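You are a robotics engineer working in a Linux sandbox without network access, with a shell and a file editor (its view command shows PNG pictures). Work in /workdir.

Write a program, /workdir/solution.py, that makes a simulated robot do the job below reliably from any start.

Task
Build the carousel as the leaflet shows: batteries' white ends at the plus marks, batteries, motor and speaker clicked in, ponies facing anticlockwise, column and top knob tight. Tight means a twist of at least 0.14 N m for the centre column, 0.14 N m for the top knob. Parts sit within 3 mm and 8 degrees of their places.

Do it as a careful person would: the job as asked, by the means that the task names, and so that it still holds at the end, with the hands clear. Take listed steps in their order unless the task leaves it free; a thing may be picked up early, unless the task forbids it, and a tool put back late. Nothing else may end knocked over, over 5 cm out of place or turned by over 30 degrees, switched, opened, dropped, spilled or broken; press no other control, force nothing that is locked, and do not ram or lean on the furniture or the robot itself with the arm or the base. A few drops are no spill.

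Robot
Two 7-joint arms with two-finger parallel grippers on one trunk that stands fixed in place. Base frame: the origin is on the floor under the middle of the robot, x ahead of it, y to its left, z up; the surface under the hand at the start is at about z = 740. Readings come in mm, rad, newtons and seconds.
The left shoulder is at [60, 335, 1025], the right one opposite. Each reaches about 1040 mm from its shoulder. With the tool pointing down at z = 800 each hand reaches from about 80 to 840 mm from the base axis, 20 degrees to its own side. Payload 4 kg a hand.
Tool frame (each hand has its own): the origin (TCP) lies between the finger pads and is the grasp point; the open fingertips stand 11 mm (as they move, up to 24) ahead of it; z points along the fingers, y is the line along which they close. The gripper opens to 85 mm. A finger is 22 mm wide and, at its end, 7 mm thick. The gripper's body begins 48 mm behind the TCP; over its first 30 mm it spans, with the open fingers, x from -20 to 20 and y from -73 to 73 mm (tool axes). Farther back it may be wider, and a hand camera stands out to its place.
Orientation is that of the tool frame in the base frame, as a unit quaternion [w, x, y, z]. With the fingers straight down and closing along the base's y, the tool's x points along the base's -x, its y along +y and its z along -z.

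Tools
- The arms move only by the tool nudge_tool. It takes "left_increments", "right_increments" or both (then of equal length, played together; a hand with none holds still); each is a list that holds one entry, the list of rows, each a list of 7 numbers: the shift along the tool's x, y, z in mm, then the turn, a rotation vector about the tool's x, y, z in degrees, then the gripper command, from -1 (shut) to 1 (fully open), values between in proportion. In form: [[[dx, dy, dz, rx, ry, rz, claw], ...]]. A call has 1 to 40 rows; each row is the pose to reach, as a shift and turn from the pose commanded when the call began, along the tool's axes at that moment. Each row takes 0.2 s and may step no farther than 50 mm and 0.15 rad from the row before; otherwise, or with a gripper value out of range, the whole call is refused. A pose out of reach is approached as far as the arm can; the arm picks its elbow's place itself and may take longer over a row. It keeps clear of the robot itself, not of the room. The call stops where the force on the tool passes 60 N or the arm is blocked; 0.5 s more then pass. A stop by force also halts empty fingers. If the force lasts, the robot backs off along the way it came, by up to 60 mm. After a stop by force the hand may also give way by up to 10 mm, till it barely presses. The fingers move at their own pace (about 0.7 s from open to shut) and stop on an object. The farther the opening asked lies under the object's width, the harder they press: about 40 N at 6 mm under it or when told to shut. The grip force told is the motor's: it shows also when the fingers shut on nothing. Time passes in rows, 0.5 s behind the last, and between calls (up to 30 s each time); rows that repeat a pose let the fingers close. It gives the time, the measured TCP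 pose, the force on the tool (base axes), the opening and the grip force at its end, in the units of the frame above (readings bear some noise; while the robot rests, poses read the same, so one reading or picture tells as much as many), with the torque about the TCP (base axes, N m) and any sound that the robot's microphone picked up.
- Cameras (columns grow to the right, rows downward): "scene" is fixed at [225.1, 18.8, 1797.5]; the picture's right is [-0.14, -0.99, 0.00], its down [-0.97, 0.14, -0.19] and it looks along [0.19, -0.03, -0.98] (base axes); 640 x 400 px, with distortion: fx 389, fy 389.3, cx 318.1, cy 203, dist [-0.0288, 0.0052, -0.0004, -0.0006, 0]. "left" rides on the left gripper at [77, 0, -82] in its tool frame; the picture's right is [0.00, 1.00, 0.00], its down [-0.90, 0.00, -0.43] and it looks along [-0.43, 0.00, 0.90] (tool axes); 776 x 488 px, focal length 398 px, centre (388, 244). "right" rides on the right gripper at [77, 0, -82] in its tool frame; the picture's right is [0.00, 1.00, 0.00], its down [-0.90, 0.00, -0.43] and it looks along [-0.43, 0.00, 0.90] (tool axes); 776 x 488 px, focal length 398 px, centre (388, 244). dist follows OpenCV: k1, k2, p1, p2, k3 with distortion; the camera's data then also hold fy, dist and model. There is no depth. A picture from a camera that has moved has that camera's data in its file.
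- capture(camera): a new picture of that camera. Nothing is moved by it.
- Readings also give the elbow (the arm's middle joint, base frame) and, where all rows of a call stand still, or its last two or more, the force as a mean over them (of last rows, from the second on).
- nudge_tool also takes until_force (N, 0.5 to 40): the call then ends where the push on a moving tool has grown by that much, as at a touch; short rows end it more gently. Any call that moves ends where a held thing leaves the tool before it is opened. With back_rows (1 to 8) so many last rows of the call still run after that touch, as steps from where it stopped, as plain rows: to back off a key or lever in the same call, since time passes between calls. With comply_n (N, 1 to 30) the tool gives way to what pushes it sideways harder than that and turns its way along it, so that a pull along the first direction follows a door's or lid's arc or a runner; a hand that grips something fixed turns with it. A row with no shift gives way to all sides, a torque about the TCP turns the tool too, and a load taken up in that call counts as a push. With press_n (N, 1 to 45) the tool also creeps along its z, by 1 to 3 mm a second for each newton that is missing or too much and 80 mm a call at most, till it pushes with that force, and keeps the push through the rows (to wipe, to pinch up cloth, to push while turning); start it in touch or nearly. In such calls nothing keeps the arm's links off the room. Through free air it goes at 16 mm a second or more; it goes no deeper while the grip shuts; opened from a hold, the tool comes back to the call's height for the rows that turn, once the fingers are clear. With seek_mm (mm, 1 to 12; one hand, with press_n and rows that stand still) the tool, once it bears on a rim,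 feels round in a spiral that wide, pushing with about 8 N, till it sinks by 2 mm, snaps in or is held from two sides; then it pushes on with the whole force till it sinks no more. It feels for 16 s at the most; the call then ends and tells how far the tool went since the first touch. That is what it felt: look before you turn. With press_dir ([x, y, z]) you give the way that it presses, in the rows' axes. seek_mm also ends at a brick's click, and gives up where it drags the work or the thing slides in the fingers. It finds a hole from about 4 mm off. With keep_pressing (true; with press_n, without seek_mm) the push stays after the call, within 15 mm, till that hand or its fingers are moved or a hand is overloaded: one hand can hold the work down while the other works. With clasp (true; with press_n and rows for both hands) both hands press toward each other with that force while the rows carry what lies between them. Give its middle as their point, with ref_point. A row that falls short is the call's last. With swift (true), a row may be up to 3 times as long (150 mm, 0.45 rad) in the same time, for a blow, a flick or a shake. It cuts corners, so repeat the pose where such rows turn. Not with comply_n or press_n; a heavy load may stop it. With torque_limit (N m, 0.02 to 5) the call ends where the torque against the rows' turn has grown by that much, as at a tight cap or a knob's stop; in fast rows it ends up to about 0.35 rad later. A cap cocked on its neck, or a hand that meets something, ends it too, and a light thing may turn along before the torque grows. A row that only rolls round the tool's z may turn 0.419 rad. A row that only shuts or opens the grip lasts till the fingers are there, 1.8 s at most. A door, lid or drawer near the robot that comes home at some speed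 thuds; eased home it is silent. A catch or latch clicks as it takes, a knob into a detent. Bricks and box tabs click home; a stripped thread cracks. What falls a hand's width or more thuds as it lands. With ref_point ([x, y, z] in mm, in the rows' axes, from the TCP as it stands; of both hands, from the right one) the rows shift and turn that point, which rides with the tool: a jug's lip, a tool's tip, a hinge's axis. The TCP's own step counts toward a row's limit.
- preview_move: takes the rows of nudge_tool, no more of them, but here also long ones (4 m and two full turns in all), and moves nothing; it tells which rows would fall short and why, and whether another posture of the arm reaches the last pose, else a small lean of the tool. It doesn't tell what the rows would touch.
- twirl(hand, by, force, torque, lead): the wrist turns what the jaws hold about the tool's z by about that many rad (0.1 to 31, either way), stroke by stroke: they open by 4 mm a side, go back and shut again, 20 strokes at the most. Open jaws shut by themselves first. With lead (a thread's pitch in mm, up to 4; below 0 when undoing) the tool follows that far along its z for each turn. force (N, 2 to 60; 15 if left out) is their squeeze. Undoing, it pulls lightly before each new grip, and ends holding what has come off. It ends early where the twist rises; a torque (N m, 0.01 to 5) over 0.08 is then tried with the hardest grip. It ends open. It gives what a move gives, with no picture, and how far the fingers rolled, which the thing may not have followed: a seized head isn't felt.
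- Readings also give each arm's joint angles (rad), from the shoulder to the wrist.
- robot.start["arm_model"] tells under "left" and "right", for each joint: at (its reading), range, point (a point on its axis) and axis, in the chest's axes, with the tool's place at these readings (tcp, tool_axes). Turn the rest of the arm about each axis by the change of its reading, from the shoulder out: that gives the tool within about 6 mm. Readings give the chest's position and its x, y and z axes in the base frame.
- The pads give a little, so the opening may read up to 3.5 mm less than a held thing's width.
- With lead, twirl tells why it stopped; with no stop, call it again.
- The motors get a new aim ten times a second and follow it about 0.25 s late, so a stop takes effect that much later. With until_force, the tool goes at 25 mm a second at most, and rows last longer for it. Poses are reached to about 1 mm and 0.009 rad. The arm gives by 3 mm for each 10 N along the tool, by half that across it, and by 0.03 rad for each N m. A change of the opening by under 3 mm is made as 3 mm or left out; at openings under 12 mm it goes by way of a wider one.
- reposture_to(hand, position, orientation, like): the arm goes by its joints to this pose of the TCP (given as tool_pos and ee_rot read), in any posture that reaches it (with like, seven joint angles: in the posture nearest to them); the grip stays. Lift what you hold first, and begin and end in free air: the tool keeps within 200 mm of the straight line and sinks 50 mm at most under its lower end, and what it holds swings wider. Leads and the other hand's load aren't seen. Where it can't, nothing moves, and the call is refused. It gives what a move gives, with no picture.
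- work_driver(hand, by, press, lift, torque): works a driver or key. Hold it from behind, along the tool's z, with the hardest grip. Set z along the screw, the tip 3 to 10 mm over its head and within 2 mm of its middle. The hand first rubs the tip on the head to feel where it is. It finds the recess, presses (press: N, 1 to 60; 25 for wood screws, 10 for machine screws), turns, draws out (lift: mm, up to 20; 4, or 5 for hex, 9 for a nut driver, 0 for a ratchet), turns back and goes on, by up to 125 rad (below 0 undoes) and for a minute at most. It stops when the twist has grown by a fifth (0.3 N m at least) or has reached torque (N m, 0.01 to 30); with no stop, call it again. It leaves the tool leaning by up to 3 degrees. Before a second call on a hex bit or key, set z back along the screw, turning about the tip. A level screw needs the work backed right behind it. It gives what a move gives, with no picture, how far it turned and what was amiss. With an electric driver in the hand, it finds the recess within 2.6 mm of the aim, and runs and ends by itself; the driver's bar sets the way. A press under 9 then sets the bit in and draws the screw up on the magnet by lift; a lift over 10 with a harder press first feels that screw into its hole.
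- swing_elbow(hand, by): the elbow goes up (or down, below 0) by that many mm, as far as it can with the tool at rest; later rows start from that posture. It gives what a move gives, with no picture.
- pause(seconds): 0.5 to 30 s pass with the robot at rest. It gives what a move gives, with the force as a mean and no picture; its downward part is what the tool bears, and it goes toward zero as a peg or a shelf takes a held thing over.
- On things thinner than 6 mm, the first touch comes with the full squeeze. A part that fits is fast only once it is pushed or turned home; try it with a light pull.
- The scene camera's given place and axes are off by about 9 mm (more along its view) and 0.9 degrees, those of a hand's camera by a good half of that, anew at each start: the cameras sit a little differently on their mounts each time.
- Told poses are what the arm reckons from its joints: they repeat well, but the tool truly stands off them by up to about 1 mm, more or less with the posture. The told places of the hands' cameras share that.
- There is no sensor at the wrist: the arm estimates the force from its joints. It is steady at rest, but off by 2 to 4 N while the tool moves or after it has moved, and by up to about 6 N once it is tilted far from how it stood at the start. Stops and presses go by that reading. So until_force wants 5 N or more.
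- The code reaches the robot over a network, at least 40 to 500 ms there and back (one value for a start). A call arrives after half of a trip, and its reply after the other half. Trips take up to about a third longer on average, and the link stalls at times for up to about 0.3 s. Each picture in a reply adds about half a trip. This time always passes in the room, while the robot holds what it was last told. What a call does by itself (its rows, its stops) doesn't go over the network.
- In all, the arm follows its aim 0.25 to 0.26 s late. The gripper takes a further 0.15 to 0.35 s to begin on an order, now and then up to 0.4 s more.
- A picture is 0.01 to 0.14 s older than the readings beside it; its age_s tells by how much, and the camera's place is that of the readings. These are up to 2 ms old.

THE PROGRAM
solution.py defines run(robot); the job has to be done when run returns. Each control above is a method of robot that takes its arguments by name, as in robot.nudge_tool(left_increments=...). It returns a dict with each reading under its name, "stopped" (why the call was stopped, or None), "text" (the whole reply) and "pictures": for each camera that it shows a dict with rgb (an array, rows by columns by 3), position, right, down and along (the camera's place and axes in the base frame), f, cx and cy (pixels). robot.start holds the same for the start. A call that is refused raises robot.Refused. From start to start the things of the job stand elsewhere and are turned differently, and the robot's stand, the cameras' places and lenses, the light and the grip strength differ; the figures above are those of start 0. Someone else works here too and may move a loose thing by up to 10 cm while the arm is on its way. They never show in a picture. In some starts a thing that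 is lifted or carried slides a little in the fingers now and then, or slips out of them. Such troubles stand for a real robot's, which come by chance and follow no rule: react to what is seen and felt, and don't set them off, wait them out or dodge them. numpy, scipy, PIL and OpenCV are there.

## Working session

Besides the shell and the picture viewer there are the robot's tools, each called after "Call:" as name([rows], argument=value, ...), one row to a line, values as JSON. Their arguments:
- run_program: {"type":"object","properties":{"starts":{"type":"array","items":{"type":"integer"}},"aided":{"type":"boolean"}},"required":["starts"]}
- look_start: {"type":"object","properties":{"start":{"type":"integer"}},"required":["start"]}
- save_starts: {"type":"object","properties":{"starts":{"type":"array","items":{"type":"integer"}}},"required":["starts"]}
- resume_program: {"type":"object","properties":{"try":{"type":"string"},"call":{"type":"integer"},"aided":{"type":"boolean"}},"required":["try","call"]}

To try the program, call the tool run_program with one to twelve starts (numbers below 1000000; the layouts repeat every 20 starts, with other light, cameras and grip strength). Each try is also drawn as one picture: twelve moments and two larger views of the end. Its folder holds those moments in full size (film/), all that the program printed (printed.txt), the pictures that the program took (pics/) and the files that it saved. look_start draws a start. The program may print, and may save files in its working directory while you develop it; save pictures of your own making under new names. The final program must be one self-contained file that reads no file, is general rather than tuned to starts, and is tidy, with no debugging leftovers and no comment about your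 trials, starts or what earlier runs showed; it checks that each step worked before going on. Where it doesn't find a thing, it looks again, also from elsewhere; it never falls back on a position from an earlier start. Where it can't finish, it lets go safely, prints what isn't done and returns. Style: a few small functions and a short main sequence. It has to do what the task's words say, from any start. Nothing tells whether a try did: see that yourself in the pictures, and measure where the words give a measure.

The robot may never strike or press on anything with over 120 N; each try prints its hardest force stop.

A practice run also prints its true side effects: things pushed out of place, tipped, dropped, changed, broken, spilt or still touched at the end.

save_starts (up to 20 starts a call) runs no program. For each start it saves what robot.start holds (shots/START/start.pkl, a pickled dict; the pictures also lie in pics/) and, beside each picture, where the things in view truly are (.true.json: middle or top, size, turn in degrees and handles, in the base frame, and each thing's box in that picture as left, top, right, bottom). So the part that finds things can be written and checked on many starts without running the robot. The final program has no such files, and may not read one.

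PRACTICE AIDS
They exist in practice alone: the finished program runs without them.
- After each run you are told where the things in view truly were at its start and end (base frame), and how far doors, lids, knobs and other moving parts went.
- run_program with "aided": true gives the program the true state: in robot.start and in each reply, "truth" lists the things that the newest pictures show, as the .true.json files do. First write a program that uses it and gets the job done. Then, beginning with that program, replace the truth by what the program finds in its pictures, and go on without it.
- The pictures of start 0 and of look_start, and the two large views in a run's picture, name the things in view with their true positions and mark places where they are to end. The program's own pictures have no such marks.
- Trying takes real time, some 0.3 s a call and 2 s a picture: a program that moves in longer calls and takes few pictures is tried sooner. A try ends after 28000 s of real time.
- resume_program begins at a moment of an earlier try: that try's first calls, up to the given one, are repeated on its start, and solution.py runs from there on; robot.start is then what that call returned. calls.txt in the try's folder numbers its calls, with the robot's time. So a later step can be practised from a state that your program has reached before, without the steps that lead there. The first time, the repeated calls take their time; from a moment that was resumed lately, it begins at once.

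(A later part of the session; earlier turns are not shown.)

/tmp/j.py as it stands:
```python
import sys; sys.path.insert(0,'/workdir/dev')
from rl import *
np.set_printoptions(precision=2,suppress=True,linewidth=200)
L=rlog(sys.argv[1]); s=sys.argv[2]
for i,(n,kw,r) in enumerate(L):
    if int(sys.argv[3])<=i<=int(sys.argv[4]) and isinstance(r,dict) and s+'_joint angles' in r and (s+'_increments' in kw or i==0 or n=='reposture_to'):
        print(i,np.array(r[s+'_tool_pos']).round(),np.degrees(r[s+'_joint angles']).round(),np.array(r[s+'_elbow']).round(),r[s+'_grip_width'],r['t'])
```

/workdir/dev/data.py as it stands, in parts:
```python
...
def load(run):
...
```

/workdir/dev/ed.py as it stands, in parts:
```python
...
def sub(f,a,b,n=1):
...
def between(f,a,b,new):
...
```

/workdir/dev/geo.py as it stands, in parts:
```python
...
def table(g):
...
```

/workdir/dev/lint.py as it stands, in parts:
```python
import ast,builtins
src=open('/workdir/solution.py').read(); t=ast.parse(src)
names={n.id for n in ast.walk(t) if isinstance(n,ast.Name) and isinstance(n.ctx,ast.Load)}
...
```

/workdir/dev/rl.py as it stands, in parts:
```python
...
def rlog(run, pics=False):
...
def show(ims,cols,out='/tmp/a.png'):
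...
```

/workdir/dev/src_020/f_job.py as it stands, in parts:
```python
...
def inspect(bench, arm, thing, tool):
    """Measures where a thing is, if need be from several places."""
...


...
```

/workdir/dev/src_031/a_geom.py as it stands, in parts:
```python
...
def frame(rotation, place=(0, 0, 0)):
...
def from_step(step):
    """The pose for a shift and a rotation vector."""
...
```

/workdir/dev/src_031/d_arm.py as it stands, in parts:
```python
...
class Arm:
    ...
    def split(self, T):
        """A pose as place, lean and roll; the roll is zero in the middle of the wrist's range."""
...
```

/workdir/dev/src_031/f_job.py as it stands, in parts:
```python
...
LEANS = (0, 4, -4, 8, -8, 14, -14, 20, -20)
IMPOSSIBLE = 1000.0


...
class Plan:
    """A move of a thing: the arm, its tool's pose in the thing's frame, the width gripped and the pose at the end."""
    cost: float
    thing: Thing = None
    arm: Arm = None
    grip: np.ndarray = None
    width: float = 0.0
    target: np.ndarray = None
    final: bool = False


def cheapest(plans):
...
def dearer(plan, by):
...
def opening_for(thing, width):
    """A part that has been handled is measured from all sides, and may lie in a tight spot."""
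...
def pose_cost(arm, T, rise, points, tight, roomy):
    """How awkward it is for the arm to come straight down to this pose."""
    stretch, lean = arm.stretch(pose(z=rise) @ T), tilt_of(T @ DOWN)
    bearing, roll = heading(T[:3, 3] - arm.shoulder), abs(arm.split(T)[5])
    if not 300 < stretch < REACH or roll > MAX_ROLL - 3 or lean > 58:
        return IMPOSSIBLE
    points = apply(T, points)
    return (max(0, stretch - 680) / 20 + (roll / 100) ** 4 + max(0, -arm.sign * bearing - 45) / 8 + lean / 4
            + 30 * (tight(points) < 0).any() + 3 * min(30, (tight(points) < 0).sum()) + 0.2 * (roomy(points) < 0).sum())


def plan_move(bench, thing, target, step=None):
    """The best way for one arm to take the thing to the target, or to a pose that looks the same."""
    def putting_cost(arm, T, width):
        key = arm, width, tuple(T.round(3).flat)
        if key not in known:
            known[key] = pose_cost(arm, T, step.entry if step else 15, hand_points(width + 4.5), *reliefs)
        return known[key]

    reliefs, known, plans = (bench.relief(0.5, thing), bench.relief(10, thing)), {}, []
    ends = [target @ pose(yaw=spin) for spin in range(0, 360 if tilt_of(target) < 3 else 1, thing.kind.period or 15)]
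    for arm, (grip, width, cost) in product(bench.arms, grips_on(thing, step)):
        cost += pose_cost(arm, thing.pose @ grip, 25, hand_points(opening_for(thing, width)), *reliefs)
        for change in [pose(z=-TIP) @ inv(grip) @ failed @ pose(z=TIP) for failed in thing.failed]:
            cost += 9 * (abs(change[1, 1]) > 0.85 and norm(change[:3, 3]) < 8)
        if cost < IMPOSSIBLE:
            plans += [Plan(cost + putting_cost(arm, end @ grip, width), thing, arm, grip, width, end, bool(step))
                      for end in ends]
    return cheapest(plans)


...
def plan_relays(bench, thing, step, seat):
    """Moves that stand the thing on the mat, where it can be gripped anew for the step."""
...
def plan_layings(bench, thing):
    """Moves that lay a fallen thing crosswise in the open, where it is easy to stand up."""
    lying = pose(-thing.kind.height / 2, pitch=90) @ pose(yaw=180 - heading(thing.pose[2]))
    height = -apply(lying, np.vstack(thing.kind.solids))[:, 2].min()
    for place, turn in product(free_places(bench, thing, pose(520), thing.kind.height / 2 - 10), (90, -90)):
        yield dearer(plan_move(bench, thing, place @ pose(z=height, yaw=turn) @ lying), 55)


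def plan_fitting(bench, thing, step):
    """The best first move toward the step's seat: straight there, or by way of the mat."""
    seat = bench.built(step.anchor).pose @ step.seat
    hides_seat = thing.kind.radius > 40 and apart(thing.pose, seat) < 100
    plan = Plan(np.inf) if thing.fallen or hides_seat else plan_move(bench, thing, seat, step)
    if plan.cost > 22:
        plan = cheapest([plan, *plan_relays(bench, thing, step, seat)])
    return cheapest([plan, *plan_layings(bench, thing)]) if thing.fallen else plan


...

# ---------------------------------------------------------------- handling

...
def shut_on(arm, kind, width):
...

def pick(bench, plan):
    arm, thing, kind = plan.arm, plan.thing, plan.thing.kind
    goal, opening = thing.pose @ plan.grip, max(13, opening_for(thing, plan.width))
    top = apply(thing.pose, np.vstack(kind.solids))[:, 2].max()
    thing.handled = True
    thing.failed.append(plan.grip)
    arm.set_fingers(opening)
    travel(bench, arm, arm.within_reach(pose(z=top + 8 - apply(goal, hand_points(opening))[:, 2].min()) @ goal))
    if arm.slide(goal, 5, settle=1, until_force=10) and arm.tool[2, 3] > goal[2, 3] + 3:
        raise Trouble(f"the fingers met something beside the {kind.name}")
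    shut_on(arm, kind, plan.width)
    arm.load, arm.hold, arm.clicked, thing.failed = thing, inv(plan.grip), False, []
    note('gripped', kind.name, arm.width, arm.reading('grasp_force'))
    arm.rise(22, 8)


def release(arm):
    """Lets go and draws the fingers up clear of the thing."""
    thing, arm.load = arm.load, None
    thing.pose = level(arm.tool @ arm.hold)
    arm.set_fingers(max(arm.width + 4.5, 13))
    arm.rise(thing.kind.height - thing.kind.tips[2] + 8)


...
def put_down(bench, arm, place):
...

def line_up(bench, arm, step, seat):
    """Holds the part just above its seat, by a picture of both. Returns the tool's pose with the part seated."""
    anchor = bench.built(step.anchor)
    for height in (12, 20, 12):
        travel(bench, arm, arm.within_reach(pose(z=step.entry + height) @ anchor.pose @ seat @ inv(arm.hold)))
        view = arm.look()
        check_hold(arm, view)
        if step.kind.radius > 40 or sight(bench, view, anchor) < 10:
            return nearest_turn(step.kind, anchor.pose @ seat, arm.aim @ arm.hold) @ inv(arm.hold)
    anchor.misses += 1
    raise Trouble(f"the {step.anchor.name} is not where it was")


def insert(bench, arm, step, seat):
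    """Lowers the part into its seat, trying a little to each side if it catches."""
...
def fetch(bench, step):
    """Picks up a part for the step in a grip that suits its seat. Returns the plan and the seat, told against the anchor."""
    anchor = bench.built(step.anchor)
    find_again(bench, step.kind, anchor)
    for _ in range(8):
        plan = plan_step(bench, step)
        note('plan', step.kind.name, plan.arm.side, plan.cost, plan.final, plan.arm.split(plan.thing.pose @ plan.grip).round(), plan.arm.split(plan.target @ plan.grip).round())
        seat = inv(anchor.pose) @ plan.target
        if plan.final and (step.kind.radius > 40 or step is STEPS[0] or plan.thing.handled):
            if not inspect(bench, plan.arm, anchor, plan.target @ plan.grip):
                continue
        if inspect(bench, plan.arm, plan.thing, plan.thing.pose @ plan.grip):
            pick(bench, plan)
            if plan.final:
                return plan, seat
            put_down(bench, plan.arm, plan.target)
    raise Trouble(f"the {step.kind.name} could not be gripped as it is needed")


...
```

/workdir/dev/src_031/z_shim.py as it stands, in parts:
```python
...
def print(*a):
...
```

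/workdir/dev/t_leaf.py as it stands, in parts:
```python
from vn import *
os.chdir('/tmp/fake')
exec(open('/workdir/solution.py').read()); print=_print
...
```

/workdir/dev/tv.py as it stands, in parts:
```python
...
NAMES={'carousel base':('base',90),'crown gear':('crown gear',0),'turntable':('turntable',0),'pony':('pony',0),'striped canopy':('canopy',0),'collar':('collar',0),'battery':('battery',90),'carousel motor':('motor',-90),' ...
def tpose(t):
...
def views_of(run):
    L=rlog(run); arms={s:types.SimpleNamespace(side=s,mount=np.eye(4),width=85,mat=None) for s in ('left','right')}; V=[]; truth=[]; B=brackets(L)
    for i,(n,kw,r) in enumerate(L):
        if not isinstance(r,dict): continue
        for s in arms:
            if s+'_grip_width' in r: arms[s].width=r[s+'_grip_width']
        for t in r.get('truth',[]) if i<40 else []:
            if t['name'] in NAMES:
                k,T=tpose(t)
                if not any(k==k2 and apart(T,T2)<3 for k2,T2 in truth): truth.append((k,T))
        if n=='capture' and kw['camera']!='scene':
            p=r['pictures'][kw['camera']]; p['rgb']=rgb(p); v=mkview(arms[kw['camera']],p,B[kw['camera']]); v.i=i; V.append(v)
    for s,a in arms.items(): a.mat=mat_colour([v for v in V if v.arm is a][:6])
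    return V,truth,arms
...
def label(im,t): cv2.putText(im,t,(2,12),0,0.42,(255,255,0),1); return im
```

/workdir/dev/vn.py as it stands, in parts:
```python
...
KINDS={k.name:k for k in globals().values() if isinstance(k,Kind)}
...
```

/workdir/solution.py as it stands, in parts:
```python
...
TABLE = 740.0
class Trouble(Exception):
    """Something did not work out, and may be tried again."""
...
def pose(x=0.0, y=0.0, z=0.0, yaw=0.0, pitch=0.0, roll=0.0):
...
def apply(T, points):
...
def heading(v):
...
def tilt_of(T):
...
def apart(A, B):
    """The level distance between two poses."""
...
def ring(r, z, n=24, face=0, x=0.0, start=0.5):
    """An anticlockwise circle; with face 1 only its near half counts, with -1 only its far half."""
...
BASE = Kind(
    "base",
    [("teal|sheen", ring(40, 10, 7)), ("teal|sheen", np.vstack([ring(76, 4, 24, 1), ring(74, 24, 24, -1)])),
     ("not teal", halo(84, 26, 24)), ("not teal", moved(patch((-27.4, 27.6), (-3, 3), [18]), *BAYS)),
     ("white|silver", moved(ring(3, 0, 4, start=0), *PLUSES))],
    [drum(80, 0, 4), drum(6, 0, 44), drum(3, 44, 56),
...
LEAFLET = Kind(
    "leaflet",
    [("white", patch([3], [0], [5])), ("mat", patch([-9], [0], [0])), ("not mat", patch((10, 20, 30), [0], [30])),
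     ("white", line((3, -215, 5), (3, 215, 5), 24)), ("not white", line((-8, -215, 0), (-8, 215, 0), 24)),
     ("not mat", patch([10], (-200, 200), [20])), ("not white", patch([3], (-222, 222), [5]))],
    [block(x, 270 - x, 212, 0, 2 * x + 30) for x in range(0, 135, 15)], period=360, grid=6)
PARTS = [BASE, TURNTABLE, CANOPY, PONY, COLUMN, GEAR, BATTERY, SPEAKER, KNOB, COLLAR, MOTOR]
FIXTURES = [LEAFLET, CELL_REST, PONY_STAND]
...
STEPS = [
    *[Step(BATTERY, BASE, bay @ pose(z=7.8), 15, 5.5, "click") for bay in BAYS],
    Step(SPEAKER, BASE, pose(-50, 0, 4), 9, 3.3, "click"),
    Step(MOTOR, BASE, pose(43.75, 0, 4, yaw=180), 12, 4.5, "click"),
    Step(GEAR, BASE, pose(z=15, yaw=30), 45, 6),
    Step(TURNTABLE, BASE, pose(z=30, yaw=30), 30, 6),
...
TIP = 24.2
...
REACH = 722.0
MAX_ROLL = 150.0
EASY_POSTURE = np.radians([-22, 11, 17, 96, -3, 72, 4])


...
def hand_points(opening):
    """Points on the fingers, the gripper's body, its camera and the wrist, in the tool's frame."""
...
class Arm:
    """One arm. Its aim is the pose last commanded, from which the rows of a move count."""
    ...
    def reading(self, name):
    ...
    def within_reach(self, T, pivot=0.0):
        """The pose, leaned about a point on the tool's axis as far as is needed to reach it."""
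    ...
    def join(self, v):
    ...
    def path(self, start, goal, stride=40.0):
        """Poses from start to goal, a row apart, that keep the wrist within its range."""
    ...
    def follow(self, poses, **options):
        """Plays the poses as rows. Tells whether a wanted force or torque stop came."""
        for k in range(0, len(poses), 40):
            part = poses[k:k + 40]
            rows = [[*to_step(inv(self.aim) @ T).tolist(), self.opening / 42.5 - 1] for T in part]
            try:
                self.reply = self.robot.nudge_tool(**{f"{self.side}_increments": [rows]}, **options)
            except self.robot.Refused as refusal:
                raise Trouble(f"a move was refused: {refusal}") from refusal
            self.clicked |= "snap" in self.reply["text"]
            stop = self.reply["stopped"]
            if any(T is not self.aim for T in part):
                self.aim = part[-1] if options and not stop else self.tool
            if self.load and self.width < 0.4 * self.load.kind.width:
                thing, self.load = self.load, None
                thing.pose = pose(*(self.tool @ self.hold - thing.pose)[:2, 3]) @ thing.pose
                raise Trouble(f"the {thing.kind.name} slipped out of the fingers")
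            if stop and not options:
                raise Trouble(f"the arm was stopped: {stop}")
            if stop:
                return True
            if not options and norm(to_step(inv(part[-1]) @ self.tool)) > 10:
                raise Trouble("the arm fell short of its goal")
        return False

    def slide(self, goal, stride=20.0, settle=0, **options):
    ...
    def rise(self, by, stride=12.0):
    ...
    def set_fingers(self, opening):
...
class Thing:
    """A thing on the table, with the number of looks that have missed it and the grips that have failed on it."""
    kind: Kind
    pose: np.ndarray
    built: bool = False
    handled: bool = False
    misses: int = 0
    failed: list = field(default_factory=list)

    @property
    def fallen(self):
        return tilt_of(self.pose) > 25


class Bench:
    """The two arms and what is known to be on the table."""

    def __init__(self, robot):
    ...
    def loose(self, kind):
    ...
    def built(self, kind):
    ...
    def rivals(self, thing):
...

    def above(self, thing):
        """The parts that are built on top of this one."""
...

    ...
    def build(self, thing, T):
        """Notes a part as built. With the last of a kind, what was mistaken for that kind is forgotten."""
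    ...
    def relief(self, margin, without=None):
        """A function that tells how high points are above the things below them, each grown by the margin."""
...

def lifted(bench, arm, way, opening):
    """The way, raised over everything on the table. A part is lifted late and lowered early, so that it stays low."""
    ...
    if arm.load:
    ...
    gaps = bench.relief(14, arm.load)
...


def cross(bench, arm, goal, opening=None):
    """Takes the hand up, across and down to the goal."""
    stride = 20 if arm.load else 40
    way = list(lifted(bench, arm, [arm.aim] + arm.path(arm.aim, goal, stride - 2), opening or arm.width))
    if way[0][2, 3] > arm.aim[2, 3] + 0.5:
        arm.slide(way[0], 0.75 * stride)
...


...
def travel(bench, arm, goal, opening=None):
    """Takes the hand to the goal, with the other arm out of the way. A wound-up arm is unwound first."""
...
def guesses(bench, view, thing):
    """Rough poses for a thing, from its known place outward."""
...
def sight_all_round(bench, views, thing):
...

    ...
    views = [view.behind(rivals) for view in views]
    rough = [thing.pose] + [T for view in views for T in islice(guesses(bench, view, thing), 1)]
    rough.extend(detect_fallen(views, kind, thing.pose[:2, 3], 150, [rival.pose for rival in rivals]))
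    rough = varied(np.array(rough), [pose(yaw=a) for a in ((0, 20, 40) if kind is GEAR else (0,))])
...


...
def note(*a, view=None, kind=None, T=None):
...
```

View /tmp/a.png

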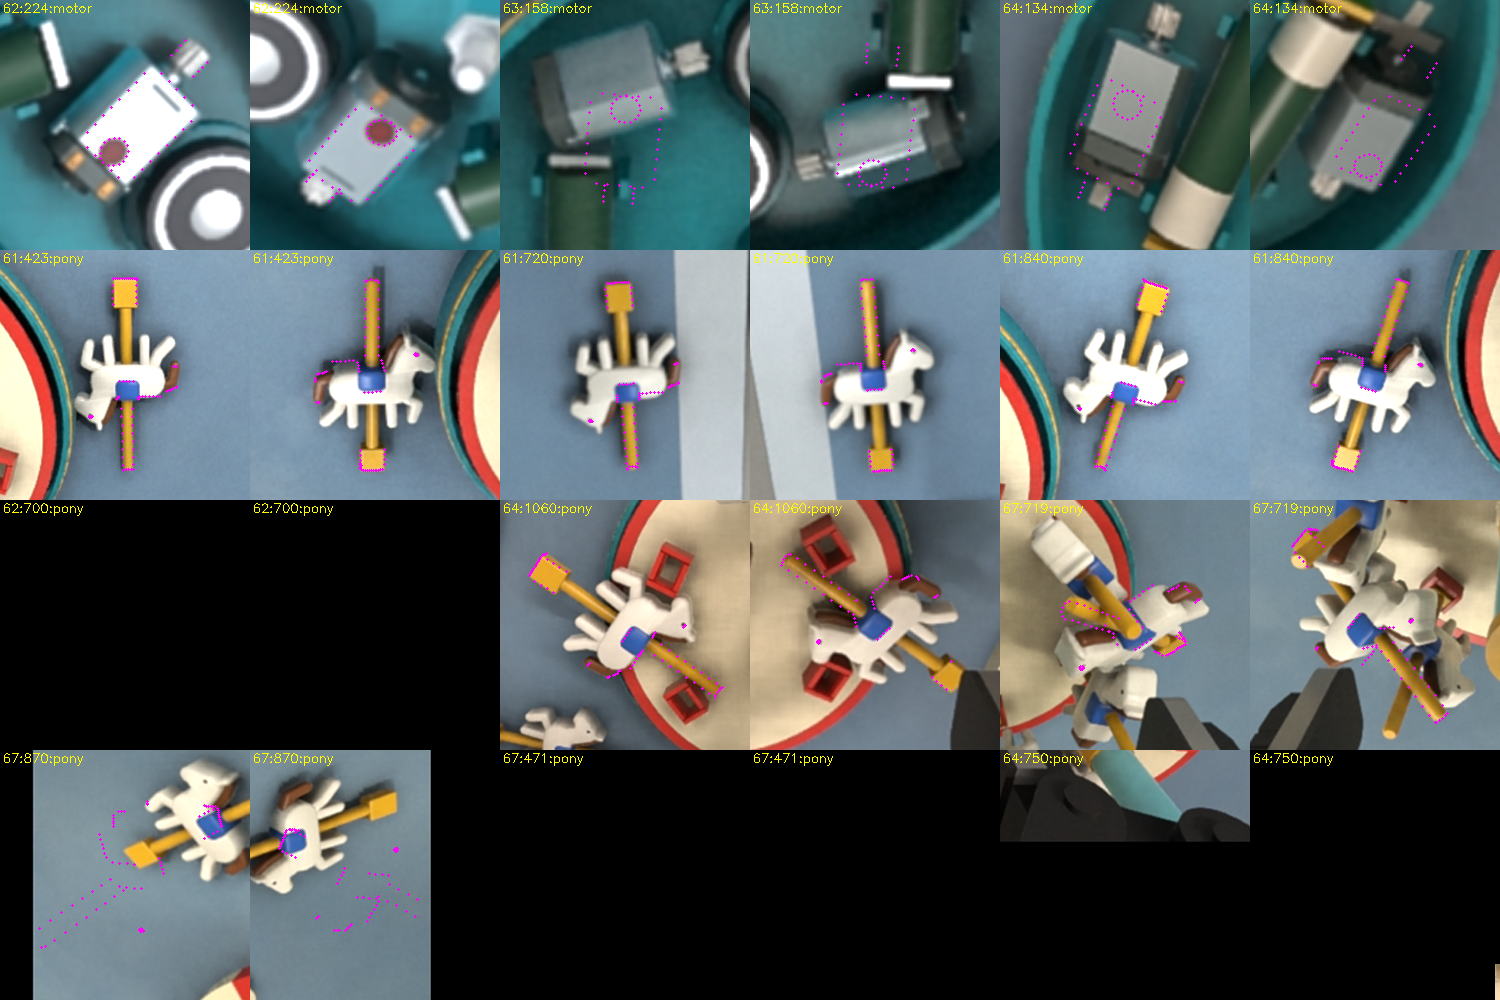

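```bash
cd /workdir/dev; ./nt 031_start61 423 470; ./nt 031_start61 720 780; ./nt 031_start61 850 884; python /tmp/j.py 031_start61 left 858 864; ./nt 031_start62 660 722; python /tmp/j.py 031_start62 left 714 722;  python /tmp/j.py 031_start62 right 714 722; ./nt 031_start64 200 213; ./nt 031_start64 755 772; ./nt 031_start67 483 495
```

```text
 423 PRINT Trouble: the pony slipped out of the fingers.
 432 round pony 0.67 0.97 [534.58 89.73 745.4 ] 87.36
 432 plan pony left -8.33 False [614. 127. 772. -14. 29. 46.] [ 519. -108. 829. 20. -51. 65.]
 440 round pony 0.63 1.00 [534.42 89.72 744.79] 87.63
 444 PRINT Trouble: the fingers missed the pony.
 454 round pony 0.64 0.97 [523.38 105.68 744.82] 87.22
 454 plan pony left 2.82 True [481. 272. 837. -0. 0. 55.] [ 672. 49. 866. 0. -0. -105.]
 460 gripped pony 4.80 25.8
 466 insert pony (0, 0) [ 0.27 -0.47 -0.08] False z 33.91

 727 plan pony right -12.25 False [400. 7. 771. -35. 0. 45.] [480. 51. 829. 21. -51. -20.]
 737 round pony 0.61 0.94 [400.07 -82.33 745.69] 88.75
 741 PRINT Trouble: the fingers missed the pony.
 752 round pony 0.64 1.02 [523.45 106.79 745.36] 87.65
 762 round pony 0.68 1.02 [437.31 -94.66 745.21] 88.33
 762 plan pony left 0.22 False [399. -14. 769. -35. -16. -19.] [514. 77. 830. -39. 32. 80.]
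 772 round pony 0.62 0.98 [437.36 -94.5 745.66] 88.31
 776 PRINT Trouble: the fingers missed the pony.

 852 round pony 0.64 1.01 [523.49 106.76 745.4 ] 87.53
 852 plan pony left 79.27 False [599. 113. 769. 0. -2. 27.] [440. -35. 767. 0. 0. -46.]
 860 round pony 0.64 1.01 [523.52 106.81 745.01] 87.47
 862 PRINT Trouble: the arm fell short of its goal.
 863 PRINT Trouble: the arm fell short of its goal.
 872 round pony 0.65 1.01 [523.6 106.76 745.4 ] 87.61
 872 plan pony left 88.25 False [599. 113. 769. 0. -2. 27.] [440. -35. 766. 0. -0. -46.]
 880 round pony 0.60 0.95 [523.36 106.83 745.17] 87.81
 882 PRINT Trouble: the arm fell short of its goal.
 883 PRINT Trouble: the arm fell short of its goal.

859 [562. 120. 891.] [  32.   40.   17.   79.  -12.   62. -124.] [ 293.  192. 1347.] 80.8 2873.6
861 [562. 120. 891.] [  32.   40.   17.   79.  -12.   62. -124.] [ 293.  192. 1347.] 12.8 2890.9
862 [603. 112. 798.] [ 17.  50.  -9.  78.  12.  50. -35.] [ 368.  239. 1296.] 13.2 2895.6
863 [601. 111. 876.] [ 17.  45. -11.  72.  12.  62. -35.] [ 344.  246. 1323.] 12.8 2897.2
864 [600. 111. 887.] [ 17.  44. -11.  71.  11.  64. -35.] [ 341.  247. 1327.] 12.8 2898.4
 660 PRINT Trouble: the pony slipped out of the fingers.
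 672 round pony 0.64 0.80 [524.5 79.22 750.22] 73.68
 681 round pony 0.31 0.33 [691.57 -74.53 735.85] 7.90
 681 plan pony left -16.15 False [444. 54. 794. 11. -37. 54.] [413. -14. 833. 26. 23. -3.]
 689 round pony 0.66 0.89 [523.71 76.42 750.44] 75.20
 693 gripped pony 4.90 24.7
 701 plan pony right -44.65 True [400. 0. 832. -0. 0. -4.] [664. -57. 866. -0. 0. 4.]
 713 round pony 0.69 1.07 [401.2 -1.12 739.02] 0.36
 717 gripped pony 4.90 24.9
 719 PRINT Trouble: the arm fell short of its goal.
 720 PRINT Trouble: the arm fell short of its goal.

714 [390.   0. 890.] [ 18.  38. -43.  95.  29.  59. 109.] [ 306. -258. 1359.] 12.5 1964.0
715 [401.  -2. 855.] [41. 35. -4. 96.  3. 49. -7.] [ 244. -178. 1371.] 12.5 1968.8
716 [401.  -0. 831.] [41. 37. -4. 98.  4. 45. -7.] [ 252. -167. 1362.] 12.5 1970.6
717 [401.  -0. 831.] [41. 37. -4. 98.  4. 45. -7.] [ 252. -167. 1362.] 4.9 1971.7
718 [401.  -1. 853.] [41. 35. -4. 97.  3. 48. -7.] [ 243. -176. 1371.] 4.9 1972.9
719 [667. -57. 908.] [24. 56. -1. 42.  1. 81.  4.] [ 381. -195. 1261.] 4.9 1979.3
720 [664. -58. 909.] [24. 56. -1. 41.  1. 83.  4.] [ 382. -194. 1258.] 4.9 1980.5
721 [663. -58. 925.] [24. 56. -1. 39.  1. 85.  4.] [ 381. -195. 1261.] 4.9 1981.6
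722 [402.  -2. 851.] [41. 35. -3. 97.  3. 48. -6.] [ 244. -175. 1370.] 4.9 1987.6
 200 missing ['motor']
 200 found motor 0.27 [330.91 410.94]
 200 plan motor right 16.14 True [320. 405. 772. 10. -17. -41.] [619. 153. 776. -0. -20. -41.]
 206 > right hand : row 3 (row 3: the arm would meet the other arm; short by 16.0 mm and 0.0 rad)
 206 PRINT Trouble: the arm fell short of its goal.
 206 plan motor right 16.14 True [320. 405. 772. 10. -17. -41.] [619. 153. 776. -0. -20. -41.]
 212 > right hand : row 3 (row 3: the arm would meet the other arm; short by 16.0 mm and 0.0 rad)
 212 PRINT Trouble: the arm fell short of its goal.
 212 plan motor right 16.14 True [320. 405. 772. 10. -17. -41.] [619. 153. 776. -0. -20. -41.]

 757 round pony 0.65 1.02 [483.9 -66.27 745.57] 88.85
 761 gripped pony 4.70 37.7
 769 plan pony left -44.96 True [440. 160. 832. 0. 0. -17.] [635. 180. 866. -0. 0. 46.]
 770 > left hand : row 3 (row 3: joint 6 at its end (1 is at the shoulder); short by 21.0 mm and 0.0 rad)
 770 PRINT Trouble: the arm fell short of its goal.

 483 round pony 0.24 0.27 [548.07 155.91 742.75] 2.78
 483 plan pony left 0.20 True [453. 325. 837. 0. 0. -4.] [553. 143. 866. 0. 0. -67.]
 489 gripped pony 4.90 29.8
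 492 PRINT Trouble: the arm fell short of its goal.
 493 PRINT Trouble: the arm fell short of its goal.
```

```bash
cd /workdir/dev; python - <<'E'
from tv import *
def tool(r,s): return frame(Rotation.from_quat(np.roll(r[s+'_ee_rot'],-1)),r[s+'_tool_pos'])
for run,cs in (('031_start62',(719,720)),('031_start61',(862,863,972,973,974)),('031_start67',(492,))):
  L=rlog(run)
  for c in cs:
    s='left' if 'left_increments' in L[c][1] else 'right'; r=L[c][2]; p=[x[2] for x in L[:c] if s+'_tool_pos' in x[2]][-1]
    rows=L[c][1][s+'_increments'][0]; P=[(tool(p,s)@from_step(np.array(x[:6])))[:3,3].round() for x in rows]
    print(c,len(rows),*P[-4:],'->',r[s+'_tool_pos'],round(r['t']-p['t'],1),r[s+'_contact_force'],r['stopped'],[l[:200] for l in r['text'].split('\n') if not l.startswith(('left_','right_','t:'))])
E
```

```text
719 29 [663. -57. 914.] [663. -57. 903.] [663. -57. 892.] [663. -57. 892.] -> [667.4, -57.2, 908.4] 6.4 [2.5, -0.2, 19.4] None ["right joints allow a turn about the tool's z of: [3.316, -3.316]", 'chest position: [-0.4, 0.2, 1024.8]', 'chest axes: [[1.0, 0.0, 0.0004], [0.0, 1.0, 0.0], [-0.0004, 0.0, 1.0]]']
720 2 [667. -57. 917.] [667. -57. 925.] -> [663.9, -57.5, 908.8] 1.2 [2.7, 1.2, 1.8] None ["right joints allow a turn about the tool's z of: [3.316, -3.142]", 'chest position: [0.0, 0.2, 1024.8]', 'chest axes: [[1.0, 0.0, 0.0], [0.0, 1.0, 0.0], [0.0, 0.0, 1.0]]']
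862 19 [599. 112. 833.] [599. 112. 810.] [599. 112. 787.] [599. 112. 787.] -> [603.3, 111.9, 798.1] 4.7 [-0.1, 2.3, 15.5] None ["left joints allow a turn about the tool's z of: [4.189, -3.142]", 'chest position: [-0.2, 0.1, 1024.6]', 'chest axes: [[1.0, 0.0, 0.0003], [0.0, 1.0, 0.0], [-0.0003, 0.0, 1.0]]']
863 3 [603. 112. 828.] [603. 112. 857.] [603. 112. 886.] -> [600.8, 110.8, 875.7] 1.6 [0.0, -0.4, -1.2] None ["left joints allow a turn about the tool's z of: [4.189, -3.142]", 'chest position: [0.1, 0.1, 1024.6]', 'chest axes: [[1.0, 0.0, 0.0], [0.0, 1.0, 0.0], [0.0, 0.0, 1.0]]']
972 15 [634.  20. 891.] [634.  20. 891.] [634.  20. 891.] [634.  20. 891.] -> [633.3, 19.1, 909.9] 4.5 [-5.1, 2.6, 22.9] None ["left joints allow a turn about the tool's z of: [4.189, -2.443]", 'chest position: [-0.5, 0.0, 1024.8]', 'chest axes: [[1.0, 0.0, 0.0007], [0.0, 1.0, -0.0001], [-0.0007, 0.0001, 1.0]]']
973 26 [614.  15. 891.] [614.  15. 891.] [614.  15. 891.] [614.  15. 891.] -> [617.0, 14.3, 908.3] 6.2 [-5.9, 4.7, 45.5] None ["left joints allow a turn about the tool's z of: [1.047, -5.585]", 'chest position: [-0.9, 0.0, 1024.8]', 'chest axes: [[1.0, 0.0, 0.0011], [0.0, 1.0, -0.0001], [-0.0011, 0.0001, 1.0]]']
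974 4 [614.  15. 891.] [614.  15. 891.] [614.  15. 891.] [614.  15. 891.] -> [617.7, 14.1, 912.3] 1.3 [-1.3, 1.8, 5.9] stopped in row 2 (left hand): the force on the tool passed its limit at 67 N (the readings are from after the stop); the commanded pose is now the measured one ["left joints allow a turn about the tool's z of: [1.047, -5.585]", 'chest position: [-0.0, 0.0, 1024.8]', 'chest axes: [[1.0, 0.0, 0.0001], [0.0, 1.0, -0.0001], [-0.0001, 0.0001, 1.0]]', 'stops so far: 1, the hardest at 67 N', 'stopped in row 2 (left hand): the force on the tool passed its limit at 67 N (the readings are from after the stop); the commanded pose is now the measured one']
492 20 [553. 143. 922.] [553. 143. 907.] [553. 143. 892.] [553. 143. 892.] -> [554.2, 138.9, 908.2] 4.6 [-2.8, 1.8, 23.8] None ["left joints allow a turn about the tool's z of: [2.618, -5.061]", 'chest position: [-0.4, -0.2, 1024.7]', 'chest axes: [[1.0, 0.0, 0.0005], [0.0, 1.0, 0.0001], [-0.0005, -0.0001, 1.0]]']
```

```bash
cd /workdir/dev; cat > /tmp/e.py <<'E'
from ed import *
sub('d_arm','''                thing.pose = pose(*(self.tool @ self.hold - thing.pose)[:2, 3]) @ thing.pose
''','''                thing.pose = self.tool @ self.hold
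''')
sub('d_arm','MAX_ROLL = 150.0\n','MAX_ROLL = 150.0\nMAX_ACROSS = 340.0\n')
sub('e_bench','def lifted(bench','''def detour(bench, arm, goal, stride):
    """A way to the goal that is bent to lead the held part over the bare table rather than over other things."""
    def cost(places):
        if places[:, 0].min() < min(350, *straight[:, 0] - 1) or (places[:, 1] * arm.sign).min() < -MAX_ACROSS:
            return np.inf
        beyond = np.maximum(0, norm(places - arm.shoulder[:2], axis=1) - REACH + 30)
        return norm(np.gradient(places, axis=0), axis=1) @ (12 + beyond - gaps(np.insert(places, 2, TABLE, axis=1)))

    gaps, t = bench.relief(arm.load.kind.radius + 14, arm.load), np.linspace(0, 1, 40)[:, None]
    straight = np.linspace(arm.aim[:2, 3], goal[:2, 3], len(t))
    pulls = np.vstack([ring(r, 0, n) for r, n in ((0, 1), (90, 8), (190, 10), (310, 12))])[:, :2]
    places = min((straight + 3 * t * (1 - t) * (u + t * (v - u)) for u, v in product(pulls, pulls)), key=cost)
    gone = np.cumsum(np.r_[0, norm(np.diff(places, axis=0), axis=1)])
    way = [arm.aim] + arm.path(arm.aim, goal, stride * (apart(arm.aim, goal) + 1) / (gone[-1] + 1))
    xs, ys = (np.interp(np.linspace(0, gone[-1], len(way)), gone, along) for along in places.T)
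    return [arm.join(np.r_[x, y, arm.split(T)[2:]]) for x, y, T in zip(xs, ys, way)]


def lifted(bench''')
sub('e_bench','''    way = list(lifted(bench, arm, [arm.aim] + arm.path(arm.aim, goal, stride - 2), opening or arm.width))
''','''    way = detour(bench, arm, goal, stride - 2) if arm.load else [arm.aim] + arm.path(arm.aim, goal, stride - 2)
    way = list(lifted(bench, arm, way, opening or arm.width))
''')
sub('e_bench','''    def above(self, thing):''','''    def free_seats(self, thing):
        seats = [self.built(step.anchor).pose @ step.seat for step in STEPS if step.kind is thing.kind]
        return [seat for seat in seats if all(apart(seat, rival.pose) > 12 for rival in self.rivals(thing))]

    def above(self, thing):''')
sub('e_bench','''    rough = [thing.pose] + [T for view in views for T in islice(guesses(bench, view, thing), 1)]
''','''    rough = [thing.pose] + bench.free_seats(thing)
    rough.extend(T for view in views for T in islice(guesses(bench, view, thing), 1))
''')
sub('e_bench','''    """A thing on the table, with the number of looks that have missed it and the grips that have failed on it."""
''','''    """A thing on the table, how often it has been missed and pushed, and the grips that have failed on it."""
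''')
sub('e_bench','''    misses: int = 0
''','''    misses: int = 0
    pushes: int = 0
''')
sub('e_bench','''        return tilt_of(self.pose) > 25
''','''        return tilt_of(self.pose) > 25

    @property
    def corners(self):
        return apply(self.pose, np.vstack(self.kind.solids))
''')
between('f_job','    bearing, roll = heading','def plan_move','''    bearing, roll = heading(T[:3, 3] - arm.shoulder), abs(arm.split(T)[5])
    if not 300 < stretch < REACH or roll > MAX_ROLL - 3 or lean > 58 or -arm.sign * T[1, 3] > MAX_ACROSS:
        return IMPOSSIBLE
    touching, near = ((gaps(apply(T, points)) < 0).sum() for gaps in (tight, roomy))
    return (max(0, stretch - 680) / 20 + (roll / 100) ** 4 + max(0, -arm.sign * bearing - 45) / 8 + lean / 4
            + CRAMPED * (touching > 0) + 3 * min(30, touching) + 0.2 * near)


''')
sub('f_job','IMPOSSIBLE = 1000.0\n','CRAMPED = 100.0\nIMPOSSIBLE = 1000.0\n')
sub('f_job','''    """A move of a thing: the arm, its tool's pose in the thing's frame, the width gripped and the pose at the end."""
''','''    """A move of a thing: the tool's pose in the thing's frame, the width gripped (none in a push) and its last pose."""
''')
between('f_job','def plan_fitting','# ---------------------------------------------------------------- handling','''def plan_pushes(bench, thing):
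    """Moves that push a thing out of a tight spot with the shut fingertips."""
    def overlap(gaps, shift):
        return (gaps(outline + shift) < 0).mean()

    tight, roomy, wide = (bench.relief(margin, thing) for margin in (0.5, 10, 25))
    outline = np.insert(thing.corners[:, :2], 2, max(TABLE, thing.corners[:, 2].min()) + 2.5, axis=1)
    for bearing, length in product(range(0, 360, 15), (25, 70)):
        way = pose(*(outline.min(0) + outline.max(0)) / 2, bearing)
        shifts, behind = np.linspace(0, length, 6)[:, None] * way[:3, 0], apply(inv(way), outline)[:, 0].min() - 14
        cost = 40 * sum(overlap(tight, shift) for shift in shifts[1:]) + 30 * overlap(wide, shifts[-1]) - length / 10
        for arm, turn, lean in product(bench.arms, range(0, 360, 90), (0, 20, -20)):
            tool = way @ pose(behind, 0, abs(lean) / 5, turn, 180 + lean) @ pose(z=-TIP)
            strain = max(pose_cost(arm, pose(*shift) @ tool, 25, hand_points(0), tight, roomy) for shift in shifts)
            yield Plan(cost + strain, thing, arm, inv(thing.pose) @ tool, target=pose(*shifts[-1]) @ thing.pose)


def plan_fitting(bench, thing, step):
    """The best first move toward the step's seat: straight there, by way of the mat, or out of a tight spot."""
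    seat = bench.built(step.anchor).pose @ step.seat
    hides_seat = thing.kind.radius > 40 and apart(thing.pose, seat) < 100
    plan = Plan(np.inf) if thing.fallen or hides_seat else plan_move(bench, thing, seat, step)
    if plan.cost > 22:
        plan = cheapest([plan, *plan_relays(bench, thing, step, seat)])
    if plan.cost > 55 and thing.fallen:
        plan = cheapest([plan, dearer(cheapest(plan_layings(bench, thing)), 55)])
    bother = 85 + 20 * thing.pushes - 40 * len(thing.failed)
    if plan.cost > bother and thing.handled:
        plan = cheapest([plan, dearer(cheapest(plan_pushes(bench, thing)), max(0, bother))])
    return plan


def plan_step(bench, step):
    """The best first move for the handiest part that the step can use. One that has been handled is seen to first."""
    things = bench.loose(step.kind)
    plans = [plan for thing in things if (plan := plan_fitting(bench, thing, step)).cost < IMPOSSIBLE]
    if not plans:
        for thing in things:
            thing.misses += 2
        raise Trouble(f"no {step.kind.name} was found within reach")
    return min(plans, key=lambda plan: (plan.thing.misses, not plan.thing.handled, plan.cost))


''')
sub('f_job','''        yield dearer(plan_move(bench, thing, place @ pose(z=height, yaw=turn) @ lying), 55)
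''','''        yield plan_move(bench, thing, place @ pose(z=height, yaw=turn) @ lying)
''')
between('f_job','def pick(bench','def release','''def approach(bench, plan, opening):
    """Brings the fingers gently down beside the thing. Beside a fallen one they go as deep as they can."""
    arm, thing = plan.arm, plan.thing
    goal = thing.pose @ plan.grip
    points = apply(goal, hand_points(opening))
    height = max(thing.corners[:, 2].max() - points[:, 2].min(), -bench.relief(2, thing)(points).min())
    thing.handled = True
    arm.set_fingers(opening)
    travel(bench, arm, arm.within_reach(pose(z=height + 8) @ goal))
    if arm.slide(pose(z=-2.5 * thing.fallen) @ goal, 5, settle=1, until_force=10) and arm.tool[2, 3] > goal[2, 3] + 3:
        raise Trouble(f"the fingers met something beside the {thing.kind.name}")


def push(bench, plan):
    plan.thing.pushes += 1
    approach(bench, plan, 0)
    plan.arm.slide(plan.target @ plan.grip, 5, until_force=8)
    plan.thing.pose, plan.thing.failed = plan.arm.tool @ inv(plan.grip), []


def pick(bench, plan):
    arm, thing = plan.arm, plan.thing
    thing.failed.append(plan.grip)
    approach(bench, plan, max(13, opening_for(thing, plan.width)))
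    shut_on(arm, thing.kind, plan.width)
    arm.load, arm.hold, arm.clicked, thing.failed = thing, inv(plan.grip), False, []
    note('gripped', thing.kind.name, arm.width, arm.reading('grasp_force'))
    arm.rise(22, 8)


''')
sub('f_job','''        if inspect(bench, plan.arm, plan.thing, plan.thing.pose @ plan.grip):
            pick(bench, plan)
            if plan.final:
                return plan, seat
            put_down(bench, plan.arm, plan.target)
''','''        if not inspect(bench, plan.arm, plan.thing, plan.thing.pose @ plan.grip):
            continue
        if plan.final:
            pick(bench, plan)
            return plan, seat
        shift(bench, plan)
''')
sub('f_job','''            pick(bench, plan)
            put_down(bench, plan.arm, place)
''','''            shift(bench, plan)
''')
sub('f_job','def line_up(','''def shift(bench, plan):
    """Moves a thing to another place on the table."""
    if plan.width:
        pick(bench, plan)
        put_down(bench, plan.arm, plan.target)
    else:
        push(bench, plan)


def line_up(''')
s=open('src/f_job.py').read(); i=s.index('def plan_pushes'); j=s.index('def plan_fitting')
import re
body=re.sub(r'\bshifts\b','moves',re.sub(r'\bshift\b','move',s[i:j])).replace('outline','foot')
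s=(s[:i]+body+s[j:]).replace('def shift(bench','def relocate(bench').replace(' shift(bench, plan)',' relocate(bench, plan)').replace("plan.cost, plan.final, plan.arm.split","plan.cost, plan.final, plan.width, plan.arm.split")
open('src/f_job.py','w').write(s)
E
PYTHONPATH=. python /tmp/e.py; sh build.sh; python lint.py; cat > t_way.py <<'E'
from vn import *
os.chdir('/tmp/fake')
exec(open('/workdir/solution.py').read()); print=_print; KINDS={k.name:k for k in PARTS+FIXTURES}
L=rlog(sys.argv[1])
b=Bench(types.SimpleNamespace(start=L[0][2]))
b.things=[Thing(KINDS[NAMES[t['name']][0]],tpose(t)[1]) for t in L[0][2]['truth'] if t['name'] in NAMES]
b.things.append(Thing(LEAFLET,pose(*map(float,sys.argv[2:4]),TABLE)))
base=b.loose(BASE)[0]; base.built=True; P=[]; ims=[]
def follow(s,poses,**o): P.extend(poses); s.aim=poses[-1]
Arm.follow=follow
for step in STEPS:
    if not b.loose(step.kind): continue
    p=plan_step(b,step); a=p.arm; a.load=p.thing; a.hold=inv(p.grip); a.aim=pose(z=22)@p.thing.pose@p.grip; a.reply=dict(a.reply); a.reply[a.side+'_grip_width']=p.width
    t=time.time(); P.clear()
    cross(b,a,pose(z=step.entry+12)@p.target@p.grip); dt=time.time()-t
    G=np.array([(x,y,TABLE) for x in np.arange(850,250,-2.5) for y in np.arange(470,-470,-2.5)]); im=np.repeat(np.clip(40-b.relief(0.5,p.thing)(G)*1.5,0,255).reshape(240,-1,1),3,2).astype(np.uint8)
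    for T in P: cv2.circle(im,(int((470-T[1,3])/2.5),int((850-T[0,3])/2.5)),2,(255,80,80),-1)
    ims.append(label(im,f'{step.kind.name} {a.side} rows {len(P)} top {max((T@a.hold)[2,3] for T in P)-TABLE:.0f} {dt:.2f}s')); a.load=None
    b.build(p.thing,p.target)
show(ims,4)
E
python t_way.py 030_start57 669 -24
```

```text
undefined set()
unused {'__getattr__', '_tb', '_', 'debug_hold'}
long [312, 332, 343, 598, 628, 1235, 1519, 1570, 1612, 1628]
```

View /tmp/a.png

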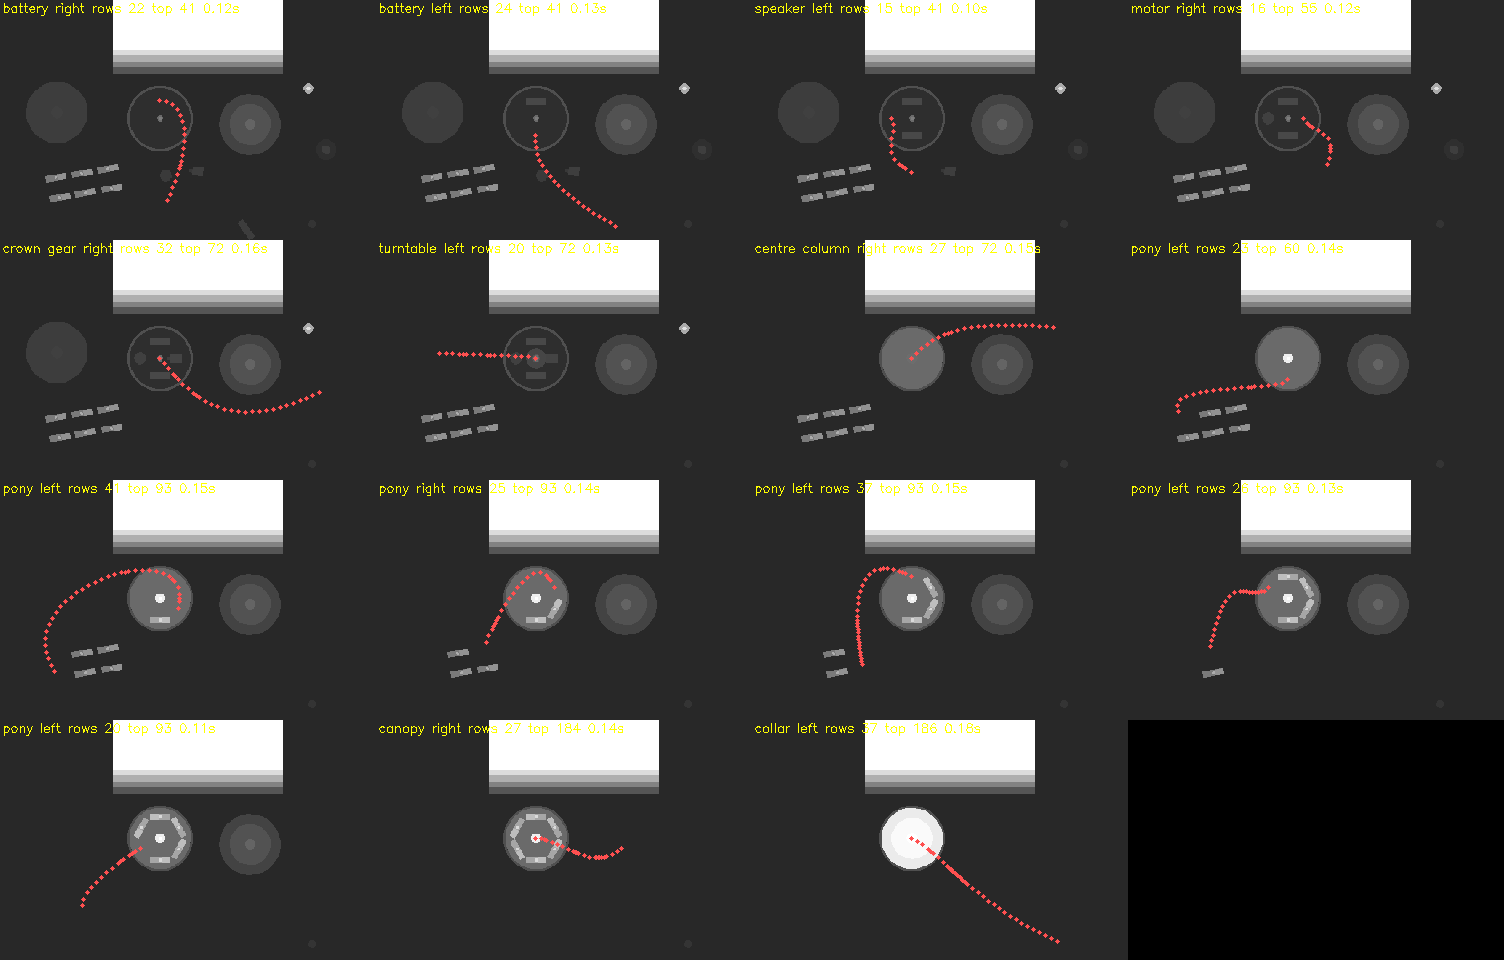

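```bash
cd /workdir/dev && ls && wc -l src/*.py && cat build.sh && cat lint.py
```

```text
build.sh
colstat.py
data.py
ed.py
g1.pkl
geo.py
geo2.py
lg.py
lib0.py
lint.py
mfit.py
mont.py
nt
pfit.py
refit.py
replay.py
rl.py
sift_cal.py
slides.py
slips.py
src
src_015
src_020
src_025
src_027
src_030
src_031
t_bat.py
t_cal.py
t_det.py
t_fake.py
t_fall.py
t_hold.py
t_leaf.py
t_mom.py
t_pre.py
t_round.py
t_shots.py
t_way.py
tc.py
tests
tv.py
vn.py
   90 src/a_geom.py
  325 src/b_models.py
  258 src/c_vision.py
  135 src/d_arm.py
  340 src/e_bench.py
  452 src/f_job.py
   43 src/z_shim.py
 1643 total
cd /workdir/dev/src; cat a_geom.py b_models.py c_vision.py d_arm.py e_bench.py f_job.py ${1:+../tests/$1.py} z_shim.py > /workdir/solution.py
import ast,builtins
src=open('/workdir/solution.py').read(); t=ast.parse(src)
names={n.id for n in ast.walk(t) if isinstance(n,ast.Name) and isinstance(n.ctx,ast.Load)}
defs={n.id for n in ast.walk(t) if isinstance(n,ast.Name) and not isinstance(n.ctx,ast.Load)}|{n.name for n in ast.walk(t) if isinstance(n,(ast.FunctionDef,ast.ClassDef,ast.ExceptHandler))}|{n.arg for n in ast.walk(t) if isinstance(n,ast.arg)}|{(n.asname or n.name) for n in ast.walk(t) if isinstance(n,ast.alias)}
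attrs={n.attr for n in ast.walk(t) if isinstance(n,ast.Attribute)}
print('undefined',names-defs-set(dir(builtins))); print('unused',defs-names-attrs)
print('long',[i+1 for i,l in enumerate(src.split('\n')) if len(l)>120 and 'note(' not in l])
```

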